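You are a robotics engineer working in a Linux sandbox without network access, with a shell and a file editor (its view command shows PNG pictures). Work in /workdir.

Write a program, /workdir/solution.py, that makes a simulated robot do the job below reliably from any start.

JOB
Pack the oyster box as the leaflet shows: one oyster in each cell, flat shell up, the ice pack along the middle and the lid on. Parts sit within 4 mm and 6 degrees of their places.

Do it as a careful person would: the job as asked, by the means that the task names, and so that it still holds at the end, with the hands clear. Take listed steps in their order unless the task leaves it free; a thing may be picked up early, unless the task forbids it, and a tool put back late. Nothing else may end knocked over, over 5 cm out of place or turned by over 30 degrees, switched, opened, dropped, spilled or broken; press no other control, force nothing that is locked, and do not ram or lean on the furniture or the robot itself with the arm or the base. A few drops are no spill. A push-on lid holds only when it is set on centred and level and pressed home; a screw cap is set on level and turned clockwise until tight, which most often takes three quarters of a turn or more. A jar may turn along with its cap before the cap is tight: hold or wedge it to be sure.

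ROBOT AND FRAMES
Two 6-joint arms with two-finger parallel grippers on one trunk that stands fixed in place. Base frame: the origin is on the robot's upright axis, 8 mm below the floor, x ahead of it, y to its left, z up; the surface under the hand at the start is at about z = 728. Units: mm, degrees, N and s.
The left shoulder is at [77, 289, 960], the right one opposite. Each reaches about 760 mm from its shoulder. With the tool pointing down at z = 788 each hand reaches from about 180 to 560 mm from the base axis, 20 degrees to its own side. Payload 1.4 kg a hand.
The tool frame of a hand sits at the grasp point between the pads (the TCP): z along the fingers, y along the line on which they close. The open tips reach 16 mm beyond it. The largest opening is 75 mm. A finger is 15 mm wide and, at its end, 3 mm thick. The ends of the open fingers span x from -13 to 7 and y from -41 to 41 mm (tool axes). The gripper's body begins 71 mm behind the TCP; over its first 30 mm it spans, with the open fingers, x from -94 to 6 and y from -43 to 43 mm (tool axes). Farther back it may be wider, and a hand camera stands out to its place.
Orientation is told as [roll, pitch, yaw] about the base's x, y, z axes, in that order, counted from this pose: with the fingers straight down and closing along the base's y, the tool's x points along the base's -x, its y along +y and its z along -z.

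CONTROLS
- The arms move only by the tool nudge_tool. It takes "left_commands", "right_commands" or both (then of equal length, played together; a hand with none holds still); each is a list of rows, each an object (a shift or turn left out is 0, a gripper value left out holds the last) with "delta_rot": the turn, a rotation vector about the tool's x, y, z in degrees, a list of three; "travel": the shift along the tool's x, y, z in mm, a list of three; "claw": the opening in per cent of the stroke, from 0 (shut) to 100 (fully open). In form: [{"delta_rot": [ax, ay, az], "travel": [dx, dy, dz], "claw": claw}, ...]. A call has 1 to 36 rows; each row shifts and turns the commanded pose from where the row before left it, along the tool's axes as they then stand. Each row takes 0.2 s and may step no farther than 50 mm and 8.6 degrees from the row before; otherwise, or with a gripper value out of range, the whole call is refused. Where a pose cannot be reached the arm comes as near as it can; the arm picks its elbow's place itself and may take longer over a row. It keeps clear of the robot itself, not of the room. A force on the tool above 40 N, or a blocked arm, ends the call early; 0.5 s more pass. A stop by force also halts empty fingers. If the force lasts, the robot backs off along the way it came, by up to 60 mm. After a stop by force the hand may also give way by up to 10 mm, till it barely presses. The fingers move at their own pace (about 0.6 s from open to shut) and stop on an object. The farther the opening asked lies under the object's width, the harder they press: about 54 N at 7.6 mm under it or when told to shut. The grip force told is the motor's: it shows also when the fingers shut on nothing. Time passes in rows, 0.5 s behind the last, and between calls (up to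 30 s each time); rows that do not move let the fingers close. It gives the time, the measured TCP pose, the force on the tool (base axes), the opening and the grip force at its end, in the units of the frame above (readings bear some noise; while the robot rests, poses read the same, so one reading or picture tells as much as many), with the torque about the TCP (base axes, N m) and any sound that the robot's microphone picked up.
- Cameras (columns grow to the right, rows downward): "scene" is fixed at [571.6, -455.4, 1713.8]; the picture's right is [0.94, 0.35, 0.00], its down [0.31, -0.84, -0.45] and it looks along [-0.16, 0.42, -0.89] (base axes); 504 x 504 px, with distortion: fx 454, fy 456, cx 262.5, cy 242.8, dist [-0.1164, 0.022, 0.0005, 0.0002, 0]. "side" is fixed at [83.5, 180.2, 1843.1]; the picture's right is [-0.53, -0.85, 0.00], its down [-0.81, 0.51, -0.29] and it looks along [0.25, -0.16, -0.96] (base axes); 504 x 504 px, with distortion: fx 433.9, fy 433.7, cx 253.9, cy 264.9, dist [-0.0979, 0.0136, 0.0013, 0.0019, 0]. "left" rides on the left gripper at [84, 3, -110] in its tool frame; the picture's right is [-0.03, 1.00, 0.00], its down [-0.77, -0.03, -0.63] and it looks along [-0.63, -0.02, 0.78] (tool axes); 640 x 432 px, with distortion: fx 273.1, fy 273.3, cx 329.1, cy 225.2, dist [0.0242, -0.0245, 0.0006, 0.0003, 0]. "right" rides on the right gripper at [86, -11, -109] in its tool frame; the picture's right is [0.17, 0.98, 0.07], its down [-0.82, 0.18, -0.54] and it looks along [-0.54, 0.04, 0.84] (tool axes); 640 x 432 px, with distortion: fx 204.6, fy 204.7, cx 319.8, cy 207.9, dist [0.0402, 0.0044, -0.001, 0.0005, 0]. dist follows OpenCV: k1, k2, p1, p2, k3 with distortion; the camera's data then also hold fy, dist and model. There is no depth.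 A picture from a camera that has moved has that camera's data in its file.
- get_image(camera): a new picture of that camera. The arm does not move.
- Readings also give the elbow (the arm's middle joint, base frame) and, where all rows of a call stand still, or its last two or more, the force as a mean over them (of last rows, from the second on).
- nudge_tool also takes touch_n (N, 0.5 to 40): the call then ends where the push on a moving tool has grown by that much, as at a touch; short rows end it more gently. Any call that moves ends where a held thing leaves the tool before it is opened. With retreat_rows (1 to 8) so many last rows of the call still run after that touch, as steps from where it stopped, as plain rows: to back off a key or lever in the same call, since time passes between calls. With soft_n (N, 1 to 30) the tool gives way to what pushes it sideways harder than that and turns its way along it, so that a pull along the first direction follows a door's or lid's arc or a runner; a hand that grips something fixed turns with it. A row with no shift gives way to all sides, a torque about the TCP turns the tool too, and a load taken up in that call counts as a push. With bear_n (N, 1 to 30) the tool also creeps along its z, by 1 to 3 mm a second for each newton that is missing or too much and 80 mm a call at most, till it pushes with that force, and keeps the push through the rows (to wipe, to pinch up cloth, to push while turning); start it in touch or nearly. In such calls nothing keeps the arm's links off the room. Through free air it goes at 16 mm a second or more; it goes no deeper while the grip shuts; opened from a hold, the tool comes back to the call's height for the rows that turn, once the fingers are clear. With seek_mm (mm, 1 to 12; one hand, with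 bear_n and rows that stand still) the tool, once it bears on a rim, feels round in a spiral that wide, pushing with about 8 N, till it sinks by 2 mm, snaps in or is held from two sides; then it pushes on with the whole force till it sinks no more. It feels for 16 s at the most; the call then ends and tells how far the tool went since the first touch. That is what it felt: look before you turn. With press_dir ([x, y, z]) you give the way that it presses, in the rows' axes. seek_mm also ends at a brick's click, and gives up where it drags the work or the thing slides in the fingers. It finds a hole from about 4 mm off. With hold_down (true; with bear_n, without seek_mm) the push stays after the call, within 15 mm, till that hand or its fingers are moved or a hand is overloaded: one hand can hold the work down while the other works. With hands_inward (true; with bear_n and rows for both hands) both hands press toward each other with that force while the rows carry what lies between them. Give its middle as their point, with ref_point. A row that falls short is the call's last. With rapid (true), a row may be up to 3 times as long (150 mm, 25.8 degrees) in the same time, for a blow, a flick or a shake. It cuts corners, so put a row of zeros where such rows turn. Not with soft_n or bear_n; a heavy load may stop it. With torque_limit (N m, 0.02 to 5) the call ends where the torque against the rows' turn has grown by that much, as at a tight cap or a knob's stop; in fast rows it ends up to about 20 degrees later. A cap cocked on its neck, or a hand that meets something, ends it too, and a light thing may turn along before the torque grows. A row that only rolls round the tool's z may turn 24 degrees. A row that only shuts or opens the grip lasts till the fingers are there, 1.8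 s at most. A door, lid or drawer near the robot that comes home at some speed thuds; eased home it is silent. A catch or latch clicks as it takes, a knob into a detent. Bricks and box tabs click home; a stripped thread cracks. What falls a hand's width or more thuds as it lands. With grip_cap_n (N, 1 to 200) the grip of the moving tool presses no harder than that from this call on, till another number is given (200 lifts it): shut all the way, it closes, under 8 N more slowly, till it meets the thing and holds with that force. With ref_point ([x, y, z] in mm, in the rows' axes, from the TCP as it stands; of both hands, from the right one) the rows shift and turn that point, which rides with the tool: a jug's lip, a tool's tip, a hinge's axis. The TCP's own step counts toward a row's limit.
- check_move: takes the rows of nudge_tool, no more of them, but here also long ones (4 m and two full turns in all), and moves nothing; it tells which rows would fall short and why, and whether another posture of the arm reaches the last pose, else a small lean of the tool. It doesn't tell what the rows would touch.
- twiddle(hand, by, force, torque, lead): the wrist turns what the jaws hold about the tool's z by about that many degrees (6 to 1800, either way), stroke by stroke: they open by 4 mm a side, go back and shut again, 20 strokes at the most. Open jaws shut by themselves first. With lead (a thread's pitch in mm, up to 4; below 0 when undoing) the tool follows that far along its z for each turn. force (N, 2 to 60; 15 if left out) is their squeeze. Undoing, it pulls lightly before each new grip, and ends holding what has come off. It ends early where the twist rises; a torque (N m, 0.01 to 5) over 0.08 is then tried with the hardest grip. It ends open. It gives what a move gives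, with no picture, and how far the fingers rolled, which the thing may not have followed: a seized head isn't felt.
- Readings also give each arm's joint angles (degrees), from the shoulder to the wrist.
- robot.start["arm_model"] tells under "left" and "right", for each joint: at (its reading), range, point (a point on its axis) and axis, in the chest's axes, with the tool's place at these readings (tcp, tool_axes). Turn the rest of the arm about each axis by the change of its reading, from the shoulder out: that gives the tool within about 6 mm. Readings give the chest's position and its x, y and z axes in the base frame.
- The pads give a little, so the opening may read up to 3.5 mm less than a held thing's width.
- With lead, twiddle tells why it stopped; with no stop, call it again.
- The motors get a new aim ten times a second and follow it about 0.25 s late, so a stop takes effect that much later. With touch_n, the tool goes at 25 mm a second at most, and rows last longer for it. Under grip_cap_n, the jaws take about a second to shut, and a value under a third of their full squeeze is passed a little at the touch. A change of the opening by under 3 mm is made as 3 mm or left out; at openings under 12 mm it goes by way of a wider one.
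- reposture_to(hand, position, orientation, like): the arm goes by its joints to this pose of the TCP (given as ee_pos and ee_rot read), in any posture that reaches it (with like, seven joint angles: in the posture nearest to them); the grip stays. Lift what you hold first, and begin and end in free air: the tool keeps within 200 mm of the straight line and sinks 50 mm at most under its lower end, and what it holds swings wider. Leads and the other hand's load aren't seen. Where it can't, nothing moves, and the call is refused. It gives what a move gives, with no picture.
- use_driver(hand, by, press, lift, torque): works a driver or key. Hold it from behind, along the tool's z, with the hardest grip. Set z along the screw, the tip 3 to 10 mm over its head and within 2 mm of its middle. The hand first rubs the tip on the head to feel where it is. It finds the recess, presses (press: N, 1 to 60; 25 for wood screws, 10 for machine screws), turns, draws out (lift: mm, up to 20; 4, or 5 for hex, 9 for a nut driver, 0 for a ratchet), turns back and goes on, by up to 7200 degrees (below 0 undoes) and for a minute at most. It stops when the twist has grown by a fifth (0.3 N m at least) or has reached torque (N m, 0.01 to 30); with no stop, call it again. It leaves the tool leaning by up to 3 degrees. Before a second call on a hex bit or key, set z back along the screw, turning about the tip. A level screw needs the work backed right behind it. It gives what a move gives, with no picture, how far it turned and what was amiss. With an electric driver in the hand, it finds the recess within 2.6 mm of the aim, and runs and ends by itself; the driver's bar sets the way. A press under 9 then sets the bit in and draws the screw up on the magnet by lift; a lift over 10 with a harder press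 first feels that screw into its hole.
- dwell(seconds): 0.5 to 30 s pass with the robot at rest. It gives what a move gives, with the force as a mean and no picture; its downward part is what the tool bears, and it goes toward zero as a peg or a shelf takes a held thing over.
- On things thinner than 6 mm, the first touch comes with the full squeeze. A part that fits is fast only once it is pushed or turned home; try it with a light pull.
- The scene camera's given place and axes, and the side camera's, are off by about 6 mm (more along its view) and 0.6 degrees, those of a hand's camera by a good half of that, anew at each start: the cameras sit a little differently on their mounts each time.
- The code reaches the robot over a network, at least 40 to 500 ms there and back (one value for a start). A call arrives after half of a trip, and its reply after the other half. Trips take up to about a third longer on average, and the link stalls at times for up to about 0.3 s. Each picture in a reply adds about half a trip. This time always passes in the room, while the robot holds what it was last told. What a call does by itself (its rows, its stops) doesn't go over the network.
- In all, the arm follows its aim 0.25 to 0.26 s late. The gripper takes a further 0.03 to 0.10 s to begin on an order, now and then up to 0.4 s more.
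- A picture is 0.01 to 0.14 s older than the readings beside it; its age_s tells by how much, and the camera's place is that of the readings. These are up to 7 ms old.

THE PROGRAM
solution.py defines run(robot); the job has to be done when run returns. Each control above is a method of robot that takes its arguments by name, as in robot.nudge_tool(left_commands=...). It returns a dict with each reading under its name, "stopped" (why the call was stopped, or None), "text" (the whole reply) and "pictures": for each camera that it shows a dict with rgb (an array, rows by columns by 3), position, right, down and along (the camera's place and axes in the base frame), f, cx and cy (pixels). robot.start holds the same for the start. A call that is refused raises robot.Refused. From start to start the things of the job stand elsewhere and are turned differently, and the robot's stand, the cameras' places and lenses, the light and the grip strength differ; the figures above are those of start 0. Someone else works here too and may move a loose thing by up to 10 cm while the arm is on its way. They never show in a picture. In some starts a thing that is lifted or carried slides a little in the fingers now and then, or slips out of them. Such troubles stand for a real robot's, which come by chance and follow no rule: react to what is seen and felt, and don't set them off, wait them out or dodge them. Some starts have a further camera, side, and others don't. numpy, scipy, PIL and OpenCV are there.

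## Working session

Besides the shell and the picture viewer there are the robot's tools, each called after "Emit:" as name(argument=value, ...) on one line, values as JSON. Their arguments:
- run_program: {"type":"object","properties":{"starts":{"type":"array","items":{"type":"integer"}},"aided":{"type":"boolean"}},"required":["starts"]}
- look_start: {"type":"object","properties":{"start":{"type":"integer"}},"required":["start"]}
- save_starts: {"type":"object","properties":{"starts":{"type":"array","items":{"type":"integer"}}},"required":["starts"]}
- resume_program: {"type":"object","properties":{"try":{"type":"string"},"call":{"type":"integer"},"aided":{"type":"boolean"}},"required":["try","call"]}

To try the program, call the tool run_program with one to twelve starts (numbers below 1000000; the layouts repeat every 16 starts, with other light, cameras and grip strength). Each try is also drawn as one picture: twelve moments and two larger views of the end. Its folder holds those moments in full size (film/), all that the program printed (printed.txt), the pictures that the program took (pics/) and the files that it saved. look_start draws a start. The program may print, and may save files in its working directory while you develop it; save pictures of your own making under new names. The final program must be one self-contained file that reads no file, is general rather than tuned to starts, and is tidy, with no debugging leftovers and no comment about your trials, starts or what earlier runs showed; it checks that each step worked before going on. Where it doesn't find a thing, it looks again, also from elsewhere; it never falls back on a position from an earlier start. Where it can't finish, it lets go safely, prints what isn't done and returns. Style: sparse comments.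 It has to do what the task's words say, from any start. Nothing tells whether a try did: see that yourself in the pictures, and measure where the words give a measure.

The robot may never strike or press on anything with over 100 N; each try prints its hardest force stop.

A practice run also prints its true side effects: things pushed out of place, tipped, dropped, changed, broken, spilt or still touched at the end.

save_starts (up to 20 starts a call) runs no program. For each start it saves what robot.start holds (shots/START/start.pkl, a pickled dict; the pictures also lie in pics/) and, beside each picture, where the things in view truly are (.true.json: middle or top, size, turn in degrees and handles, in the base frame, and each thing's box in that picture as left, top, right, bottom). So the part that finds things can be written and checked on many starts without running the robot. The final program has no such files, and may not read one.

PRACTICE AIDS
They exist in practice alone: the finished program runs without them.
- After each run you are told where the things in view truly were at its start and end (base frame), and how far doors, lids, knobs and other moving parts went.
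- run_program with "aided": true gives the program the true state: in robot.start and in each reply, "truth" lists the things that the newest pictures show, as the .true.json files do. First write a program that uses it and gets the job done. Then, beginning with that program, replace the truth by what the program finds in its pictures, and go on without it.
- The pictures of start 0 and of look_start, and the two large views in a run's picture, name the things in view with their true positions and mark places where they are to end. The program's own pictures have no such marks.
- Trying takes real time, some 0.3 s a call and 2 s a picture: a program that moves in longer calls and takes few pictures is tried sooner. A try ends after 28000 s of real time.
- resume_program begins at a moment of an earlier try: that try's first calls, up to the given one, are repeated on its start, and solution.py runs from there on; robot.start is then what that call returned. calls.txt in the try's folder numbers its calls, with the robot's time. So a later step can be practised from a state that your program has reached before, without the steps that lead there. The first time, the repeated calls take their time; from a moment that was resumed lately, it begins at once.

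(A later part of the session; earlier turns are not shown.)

```bash
cd /workdir && wc -l src/*.py && cat src/01_base.py src/02_models.py src/03_view.py
```

```text
   245 src/01_base.py
   136 src/02_models.py
    91 src/03_view.py
   214 src/04_fit.py
   121 src/05_calibrate.py
   222 src/06_search.py
   211 src/07_arm.py
   323 src/08_plan.py
   484 src/09_job.py
  2047 total
"""Packs the oyster box: long divider, short dividers, six oysters, ice pack, lid.

Poses are 4 x 4 matrices in the base frame; lengths are in mm and angles in degrees.
"""
import itertools
from collections import namedtuple
from copy import copy
from functools import lru_cache

import cv2
import numpy as np
from scipy.linalg import block_diag
from scipy.ndimage import gaussian_filter, gaussian_filter1d
from scipy.optimize import linear_sum_assignment
from scipy.sparse import csr_matrix
from scipy.spatial import ConvexHull
from scipy.spatial.transform import Rotation

DEG = np.pi / 180
UP = np.array([0.0, 0.0, 1.0])


class Trouble(Exception):
    """A step did not work out; the things have to be looked at afresh."""


# ---------------------------------------------------------------- geometry

def shift(x=0.0, y=0.0, z=0.0):
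    pose = np.eye(4)
    pose[:3, 3] = x, y, z
    return pose


def turn_x(angle):
    c, s = np.cos(angle * DEG), np.sin(angle * DEG)
    return np.array([[1, 0, 0, 0], [0, c, -s, 0], [0, s, c, 0], [0, 0, 0, 1]])


def turn_y(angle):
    c, s = np.cos(angle * DEG), np.sin(angle * DEG)
    return np.array([[c, 0, s, 0], [0, 1, 0, 0], [-s, 0, c, 0], [0, 0, 0, 1]])


def turn_z(angle):
    c, s = np.cos(angle * DEG), np.sin(angle * DEG)
    return np.array([[c, -s, 0, 0], [s, c, 0, 0], [0, 0, 1, 0], [0, 0, 0, 1]])


def raised(pose, height):
    return shift(z=height) @ pose


def inverse(pose):
    out = np.eye(4)
    out[:3, :3] = pose[:3, :3].T
    out[:3, 3] = -pose[:3, 3] @ pose[:3, :3]
    return out


def apply(pose, points):
    return np.asarray(points, float) @ pose[:3, :3].T + pose[:3, 3]


def from_twist(twist):
    pose = shift(*twist[:3])
    pose[:3, :3] = cv2.Rodrigues(np.asarray(twist[3:], float) * DEG)[0]
    return pose


def to_twist(pose):
    return np.r_[pose[:3, 3], Rotation.from_matrix(pose[:3, :3]).as_rotvec() / DEG]


def difference(a, b):
    """Distance and angle between two poses."""
    cosine = (np.sum(a[:3, :3] * b[:3, :3]) - 1) / 2
    return np.linalg.norm(a[:3, 3] - b[:3, 3]), np.arccos(min(1, max(-1, cosine))) / DEG


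def between(a, b, length, angle):
    """Poses on the straight way from a (left out) to b, in steps of at most this size."""
    twist = to_twist(inverse(a) @ b)
    count = int(max(np.linalg.norm(twist[:3]) / length, np.linalg.norm(twist[3:]) / angle)) + 1
    return [a @ from_twist(twist * (k + 1) / count) for k in range(count)]


def yaw_of(pose):
    return np.arctan2(pose[1, 0], pose[0, 0]) / DEG


def levelled(pose, height):
    return shift(*pose[:2, 3], height) @ turn_z(yaw_of(pose))


def tilt_of(pose):
    return np.arccos(min(1, max(-1, pose[2, 2]))) / DEG


def wrap(angle, period=360):
    return (angle + period / 2) % period - period / 2


def unit(vectors):
    return vectors / np.maximum(np.linalg.norm(vectors, axis=-1, keepdims=True), 1e-9)


def cuboid(x, y, z):
    """Corners of a box; each side is given as a span or as a half length."""
    return np.array(list(itertools.product(*[(-s, s) if np.isscalar(s) else s for s in (x, y, z)])), float)


def prism(outline, half_thickness):
    return np.array([(x, y, z) for x, z in outline for y in (-half_thickness, half_thickness)], float)


class Shape:
    """A solid made of convex pieces, with sample points along its edges."""

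    def __init__(self, pieces, spacing=4.0):
        self.planes, self.starts, corners, samples = [], [], [], []
        for piece in pieces:
            hull = ConvexHull(piece)
            corners.append(hull.points[hull.vertices])
            self.starts.append(len(self.planes))
            self.planes.extend(np.unique(hull.equations.round(5), axis=0))
            for face, (simplex, neighbours) in enumerate(zip(hull.simplices, hull.neighbors)):
                for k, other in enumerate(neighbours):
                    n1, n2 = hull.equations[face, :3], hull.equations[other, :3]
                    if other < face or n1 @ n2 > 0.99999:
                        continue
                    a, b = hull.points[np.delete(simplex, k)]
                    count = max(1, round(np.linalg.norm(b - a) / spacing))
                    samples += [(a + (b - a) * (i + 0.5) / count, unit(b - a), n1, n2) for i in range(count)]
        self.planes, self.pieces, self.corners = np.array(self.planes), corners, np.vstack(corners)
        points, tangents, n1, n2 = np.array(samples).transpose(1, 0, 2)
        cosine = np.sum(n1 * n2, 1)[:, None]
        real = np.ones(len(points), bool)
        if len(pieces) > 1:
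            for a, b in ((n1, n2), (n2, n1)):
                real &= self.distance(points + 0.5 * unit(b - cosine * a) - 0.001 * a) > 0
        self.points, self.tangents, self.faces = points[real], tangents[real], (n1[real], n2[real])
        self.sharp = cosine[real, 0] < 0.6
        self.surface = np.vstack([self.corners, self.points])
        self.low, self.high = self.corners.min(0), self.corners.max(0)
        self.middle = (self.low + self.high) / 2
        self.radius = np.linalg.norm(self.corners - self.middle, axis=1).max()

    def distance(self, points):
        """Lower bound of the distance to the solid; negative inside."""
        height = points @ self.planes[:, :3].T + self.planes[:, 3]
        return np.maximum.reduceat(height, self.starts, axis=1).min(1)

    def hides(self, eye, points):
        rays = points - eye
        hidden = np.zeros(len(points), bool)
        near = np.linalg.norm(np.cross(unit(rays), self.middle - eye), axis=1) < self.radius
        if near.any():
            rate = rays[near] @ self.planes[:, :3].T + 1e-9
            when = -(self.planes[:, :3] @ eye + self.planes[:, 3] + 0.05) / rate
            enter = np.maximum.reduceat(np.where(rate < 0, when, 0), self.starts, axis=1)
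            leave = np.minimum.reduceat(np.where(rate > 0, when, 1), self.starts, axis=1)
            hidden[near] = (np.maximum(enter, 0) < np.minimum(leave, 1)).any(1)
        return hidden


# ---------------------------------------------------------------- arm kinematics

DOWN = np.diag([-1.0, 1.0, -1.0, 1.0])
SHOULDER = {"left": shift(60, 300, 960), "right": shift(60, -300, 960)}
UPPER_ARM, FOREARM, WRIST_DROP = 264.0, (245.0, 60.0), 74.0
FLANGE_TO_TOOL = shift(-44, 0, -166.3) @ DOWN
JOINT_LOW = np.array([-135, -75, 28, -85, -84, -114.0])
JOINT_HIGH = np.array([135, 112, 165, 85, 84, 114.0])
MOTOR_GAIN = np.array([80, 80, 80, 10, 10, 10]) * DEG
STROKE = 75.0


def link_poses(side, q):
    """Frames of the upper arm, forearm, wrist and tool."""
    upper = SHOULDER[side] @ turn_z(q[0]) @ shift(20) @ turn_y(q[1])
    fore = upper @ shift(z=UPPER_ARM) @ turn_y(q[2] - 90)
    wrist = fore @ shift(FOREARM[0], 0, FOREARM[1]) @ turn_y(q[3] - 90)
    return np.array([upper, fore, wrist, wrist @ shift(z=-WRIST_DROP) @ turn_x(q[4]) @ turn_z(q[5]) @ FLANGE_TO_TOOL])


def forward(side, q):
    return link_poses(side, q)[-1]


def backward(side, poses):
    """Joint angles for one tool pose or an array of them; NaN where it is too far away."""
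    flange = inverse(SHOULDER[side]) @ poses @ inverse(FLANGE_TO_TOOL)
    x, y, z = np.moveaxis(flange[..., :3, :], (-2, -1), (0, 1))
    heading = np.arctan2(y[3], x[3])
    x, y = np.cos(heading) * x + np.sin(heading) * y, np.cos(heading) * y - np.sin(heading) * x
    pitch = np.arctan2(x[2], z[2])
    out, up = x[3] + WRIST_DROP * np.sin(pitch) - 20, z[3] + WRIST_DROP * np.cos(pitch)
    fore = np.hypot(*FOREARM)
    cosine = (out ** 2 + up ** 2 - UPPER_ARM ** 2 - fore ** 2) / (2 * UPPER_ARM * fore)
    bend = np.arccos(np.where(np.abs(cosine) <= 1, cosine, np.nan))
    shoulder = np.arctan2(out, up) - np.arctan2(fore * np.sin(bend), UPPER_ARM + fore * cosine)
    elbow = bend + np.arctan2(FOREARM[1], FOREARM[0])
    return np.stack([heading, shoulder, elbow, pitch + np.pi - shoulder - elbow,
                     -np.arcsin(np.clip(y[2], -1, 1)), np.arctan2(y[0], y[1])], -1) / DEG


def joint_room(q):
    """Degrees to the nearest joint limit; negative where the arm cannot go."""
    return np.nan_to_num(np.minimum(q - JOINT_LOW, JOINT_HIGH - q).min(-1), nan=-99)


def gravity_torque(q):
    shoulder, fore, pitch = np.moveaxis(np.cumsum(q[..., 1:4], -1) - (0, 14, 180), -1, 0) * DEG
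    roll = q[..., 4] * DEG
    wrist = (0.9 + 0.6 * np.cos(roll)) * np.sin(pitch) - 0.1 * np.cos(pitch)
    elbow = wrist - 4.9 * np.sin(fore)
    none = np.zeros_like(roll)
    return np.stack([none, elbow - 8.4 * np.sin(shoulder), elbow, wrist, 0.6 * np.sin(roll) * np.cos(pitch), none], -1)


# Rows: joint zero errors, give per N m, error at the shoulder, error at the tool.
ERROR_MEAN = np.array([[0] * 6, [0.31, 0.04, 0.04, 0.58, 0.65, 0.55], [0, 0, 0, 0, -0.8, 0], [0] * 6])
ERROR_SPREAD = np.array([[2.2, 0.7, 0.7, 3, 1.5, 3], [0.08, 0.03, 0.04, 0.15, 0.2, 0.15],
                         [15, 8, 8, 0.5, 0.6, 3], [4, 3, 4, 0.4, 0.4, 0.4]])
MID_POSTURE = backward("left", shift(400, 300, 800) @ DOWN)
ELBOW_PLAY = 0.15


def faded(side, error, q):
    """The error at the shoulder, in the base frame. Only part of it shows where the elbow is nearly straight."""
    heading, shoulder, bend = np.moveaxis(q[..., :3] - (0, 0, 14), -1, 0) * DEG
    x, y, z = error[:3, 3] @ error[:3, :3]
    outward = np.sin(shoulder + bend / 2) * (x * np.cos(heading) + y * np.sin(heading)) + np.cos(shoulder + bend / 2) * z
    limit = 2 * UPPER_ARM * (np.cos((bend - np.copysign(ELBOW_PLAY, outward)) / 2) - np.cos(bend / 2))
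    share = (np.abs(limit) / np.maximum(np.abs(limit), np.abs(outward)))[..., None, None]
    change = SHOULDER[side] @ error @ inverse(SHOULDER[side]) - np.eye(4)
    return np.eye(4) + share * change + share * (share - 1) / 2 * (change @ change)


def true_links(side, errors, q, lag=0.0):
    """Where the links really are when the motors read q and trail their aim by lag."""
    q = q + errors[0] - errors[1] * (gravity_torque(q) + MOTOR_GAIN * lag)
    *links, tool = faded(side, from_twist(errors[2]), q) @ link_poses(side, q)
    return links + [tool @ from_twist(errors[3])]


# ---------------------------------------------------------------- shapes of the robot and of the things

def mirrored(pieces, *axes):
    for axis in axes:
        pieces = pieces + [piece * np.where(np.arange(3) == axis, -1, 1) for piece in pieces]
    return pieces


def rod(a, b, radius):
    along = unit(np.subtract(b, a))
    first = unit(np.cross(along, np.eye(3)[np.abs(along).argmin()]))
    angles = (np.arange(8)[:, None] + 0.5) * np.pi / 4
    ring = 1.05 * radius * (np.cos(angles) * first + np.sin(angles) * np.cross(along, first))
    return np.vstack([ring + a, ring + b])


def finger_pieces(gap, spare=0.0):
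    sections = [[(5, 0, 14.8), (5, 2.8, 14.8), (-6.7, 0, 13.4), (-6.7, 2.8, 13.4)]]
    for z, back, inner, outer in ((-11, -24.6, 0, 6.7), (-47, -57.3, 2.2, 21.7), (-61, -67.3, 2.2, 25.8)):
        sections.append([(x, y, z) for x in (5.5, back - spare) for y in (inner, outer)])
    return mirrored([np.array(a + b) + (0, gap / 2, 0) for a, b in zip(sections, sections[1:])], 1)


@lru_cache(None)
def hand_shape(gap):
    return Shape(finger_pieces(gap, 6) + [
        prism([(6, -61), (6, -74), (-95, -74), (-95, -57), (-60, -46)], max(43, gap / 2 + 26)),
        cuboid((-94, 6), 43, (-101, -74)), rod((-44, 0, -101), (-44, 0, -195), 31)], 6)


def camera_shape(lens):
    return Shape([rod((-44, 0, -122), lens + (10, 0, -12), 9), cuboid(17, 16, 17) + lens + (8, 0, -11)], 8)


UPPER_ARM_SHAPE = Shape([rod((0, 0, 0), (0, 0, 264), 34), rod((0, -45, 264), (0, 45, 264), 36)], 12)
FOREARM_SHAPE = Shape([rod((0, 0, 0), (70, 0, 60), 38), rod((50, 0, 60), (275, 0, 60), 34)], 12)
WRIST_SHAPE = Shape([rod((0, -36, 0), (0, 36, 0), 31), rod((0, 0, 0), (65, 0, -50), 30),
                     rod((30, 0, -74), (92, 0, -74), 31)], 12)
TRUNK_SHAPE = Shape([cuboid((-130, 160), 440, (790, 868)), rod((-50, 0, 868), (-50, 0, 1800), 40)]
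                    + mirrored([rod((60, 300, 868), (60, 300, 990), 50)], 1), 25)
TOP_SHAPE = Shape([cuboid((0, 1400), 1200, (-100, 0))], 2000)

FLOOR, RIM, DIVIDER_TOP, LID_PLUG, LID_TOP = 6.0, 69.0, 46.0, 8.3, 11.8
BLOCK_PLATE, BLOCK_PITCH, ICE_LEVEL, PAN_RIM = 8.0, 35.6, 10.3, 19.0
CELLS = [(x, y) for x in (-83, 0, 83) for y in (-52, 52)]


def box_pieces():
    wall = [(0, 0), (0, RIM), (-3.5, RIM), (-6, RIM - 2.5), (-6, 0)]
    rib = [(2.5, FLOOR), (8.5, FLOOR), (8.5, 41), (5.2, 41), (2.5, 37)]
    return ([cuboid(129, 108, (0, FLOOR))]
            + mirrored([prism(wall, 108) + (129, 0, 0)], 0)
            + mirrored([prism(wall, 129)[:, [1, 0, 2]] + (0, 108, 0)], 1)
            + mirrored([prism(rib, 3.5)[:, [1, 0, 2]] + (119.5, 0, 0)], 0, 1)
            + mirrored([piece + (41, 98.5, 0) for piece in mirrored([prism(rib, 3.5)], 0)], 0, 1))


def oyster_pieces():
    angles = np.arange(16) * np.pi / 8
    x, y = 41.3 * np.cos(angles), 24.8 * np.sin(angles) * (1 - 0.3 * np.cos(angles))
    rings = (0, 0.4), (8, 0.8), (19.7, 1), (24.5 + 0.04 * x, 0.7)
    return [np.vstack([np.c_[x * size + 0.7, y * size - 0.4, z + 0 * x] for z, size in rings])]


PIECES = {
    "fingers": finger_pieces(STROKE),
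    "box": box_pieces(),
    "long divider": [cuboid(122, 2, (0, 20)), cuboid(38.5, 2, (0, 40))] + mirrored([cuboid((43.5, 122), 2, (0, 40))], 0),
    "short divider": [cuboid(101, 2, (20, 40))] + mirrored([cuboid((2.5, 101), 2, (0, 40))], 0),
    "block": [cuboid(99.6, 46.8, (0, BLOCK_PLATE))]
             + mirrored([cuboid((67, 83), y, (BLOCK_PLATE, 20.3)) for y in ((3, 32.6), (38.6, 46.8))], 0, 1),
    "dividers": [cuboid(105, 42, (0, 36))],
    "oyster": oyster_pieces(),
    "ice pack": [np.vstack([cuboid(82.5, 24.5, (2.5, 15.5)), cuboid(80, 27, (2.5, 15.5)), cuboid(80, 24.5, (0, 18))])],
    "lid": [cuboid(122, 101, (0, LID_PLUG)), cuboid(129, 108, (LID_PLUG, LID_TOP)), cuboid(59.5, 7.7, (LID_TOP, 28.7))],
    "leaflet": [prism([(-110, 0), (110, 0), (68, 248)], 210)[:, [1, 0, 2]]],
}


def pan_pieces(x, y):
    return mirrored([cuboid((x - 8, x), y, (0, PAN_RIM))], 0) + mirrored([cuboid(x, (y - 8, y), (0, PAN_RIM))], 1)


@lru_cache(None)
def thing_shape(kind, scale):
    return Shape([piece * scale for piece in PIECES[kind]], {"leaflet": 10, "fingers": 2}.get(kind, 4))


class Solid:
    def __init__(self, shape, pose):
        self.shape, self.pose = shape, pose

    @property
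    def middle(self):
        return apply(self.pose, self.shape.middle)

    @property
    def corners(self):
        return apply(self.pose, self.shape.corners)

    def clearance(self, other, enough=30.0):
        """Roughly the distance between two solids; negative where they overlap."""
        least = enough
        if np.linalg.norm(self.middle - other.middle) < self.shape.radius + other.shape.radius + enough:
            for a, b in ((self, other), (other, self)):
                points = apply(inverse(b.pose) @ a.pose, a.shape.surface)
                points = points[np.all((points > b.shape.low - enough) & (points < b.shape.high + enough), 1)]
                if len(points):
                    least = min(least, b.shape.distance(points).min())
        return least


class Part(Solid):
    """A thing on the table. Its origin is the middle of its underside, and x runs along its length."""

    def __init__(self, kind, scale, pose=None):
        super().__init__(None, pose)
        self.kind, self.grip, self.pattern, self.shadow_top = kind, kind, None, -np.inf
        self.resize(scale)

    def resize(self, scale):
        self.scale = scale
        if self.kind in PIECES:
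            self.shape = thing_shape(self.kind, 1.0 if self.kind == "leaflet" else round(scale, 3))

    def move(self, pose, riders=()):
        change = pose @ inverse(self.pose)
        for each in (self, *riders):
            each.pose = from_twist(to_twist(change @ each.pose))

    def at(self, pose):
        twin = copy(self)
        twin.pose = pose
        return twin


# ---------------------------------------------------------------- pictures

PIXEL = 1 / 230
TABLE_GREEN = 95


def camera_pose(picture):
    pose = shift(*picture["position"])
    pose[:3, :3] = Rotation.from_matrix(np.c_[picture["right"], picture["down"], picture["along"]]).as_matrix()
    return pose


def sample(image, pixels):
    """Bilinear values of an image at (column, row) positions of any shape."""
    flat = pixels.reshape(-1, 2).astype(np.float32)
    padded = np.zeros((len(flat) // 1024 + 1, 1024, 2), np.float32)
    padded.reshape(-1, 2)[:len(flat)] = flat
    values = cv2.remap(image, padded, None, cv2.INTER_LINEAR, borderMode=cv2.BORDER_REPLICATE)
    return values.reshape((-1,) + image.shape[2:])[:len(flat)].reshape(pixels.shape[:-1] + image.shape[2:])


def hidden(eye, points, solids):
    result = np.zeros(len(points), bool)
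    for solid in solids:
        back = inverse(solid.pose)
        result[~result] = solid.shape.hides(apply(back, eye), apply(back, points[~result]))
    return result


class View:
    """A picture with its camera."""

    def __init__(self, picture):
        self.rgb, self.pose = np.ascontiguousarray(picture["rgb"]), camera_pose(picture)
        self.focal = np.array([picture["f"], picture.get("fy", picture["f"])])
        self.centre = np.array([picture["cx"], picture["cy"]])
        self.distortion = np.array(picture.get("dist", [0.0] * 5), float)
        self.size = np.array(self.rgb.shape[1::-1])
        self.free = np.ones(self.size[::-1] // 4 + 1, bool)
        self.arm = self.q = self.lag = None

    @property
    def eye(self):
        return self.pose[:3, 3]

    def project(self, points):
        local = (points - self.eye) @ self.pose[:3, :3]
        depth = np.maximum(local[..., 2], 1e-3)
        x, y = np.clip(local[..., 0] / depth, -9, 9), np.clip(local[..., 1] / depth, -9, 9)
        k1, k2, p1, p2, k3 = self.distortion
        r2 = np.minimum(x * x + y * y, 3.0)
        gain = 1 + r2 * (k1 + r2 * (k2 + r2 * k3))
        return np.stack([x * gain + 2 * p1 * x * y + p2 * (r2 + 2 * x * x),
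                         y * gain + 2 * p2 * x * y + p1 * (r2 + 2 * y * y)], -1) * self.focal + self.centre

    def rays(self, pixels):
        """Unit directions in the camera's own axes."""
        matrix = np.array([[self.focal[0], 0, self.centre[0]], [0, self.focal[1], self.centre[1]], [0, 0, 1]])
        flat = cv2.undistortPointsIter(np.array(pixels, float).reshape(-1, 1, 2), matrix, self.distortion,
                                       None, None, (3, 30, 1e-6)).reshape(-1, 2)
        return unit(np.c_[flat, np.ones(len(flat))])

    def mask(self, solids, margin=1):
        """Leaves out the pixels that these solids cover."""
        grid = np.indices(self.free.shape).reshape(2, -1).T[:, ::-1] * 4 + 1.5
        far = apply(self.pose, 3000 * self.rays(grid))
        covered = hidden(self.eye, far, solids).reshape(self.free.shape).astype(np.uint8)
        self.free = cv2.dilate(covered, np.ones((2 * margin + 1,) * 2)) == 0

    def contains(self, pixels):
        inside = np.all((pixels > 3) & (pixels < self.size - 4), axis=-1)
        inside &= np.sum(((pixels - self.centre) / self.focal) ** 2, -1) < 2.25
        cells = (pixels * inside[..., None] // 4).astype(int)
        return inside & self.free[cells[..., 1], cells[..., 0]]

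    def sees(self, points, solids):
        seen = self.contains(self.project(points))
        seen[seen] = ~hidden(self.eye, points[seen], solids)
        return seen

    def grain(self, point):
        """How many mm of a level surface one pixel spans there."""
        ray = self.eye - point
        return ray @ ray / (abs(ray[2]) * self.focal[0]) if self.contains(self.project(point[None]))[0] else np.inf

    def slopes(self, points, normals):
        """How far each point's picture moves along its normal per mm of the point."""
        here = self.project(points)
        return np.stack([np.sum((self.project(points + 0.1 * e) - here) * normals, 1) * 10 for e in np.eye(3)], 1)
```

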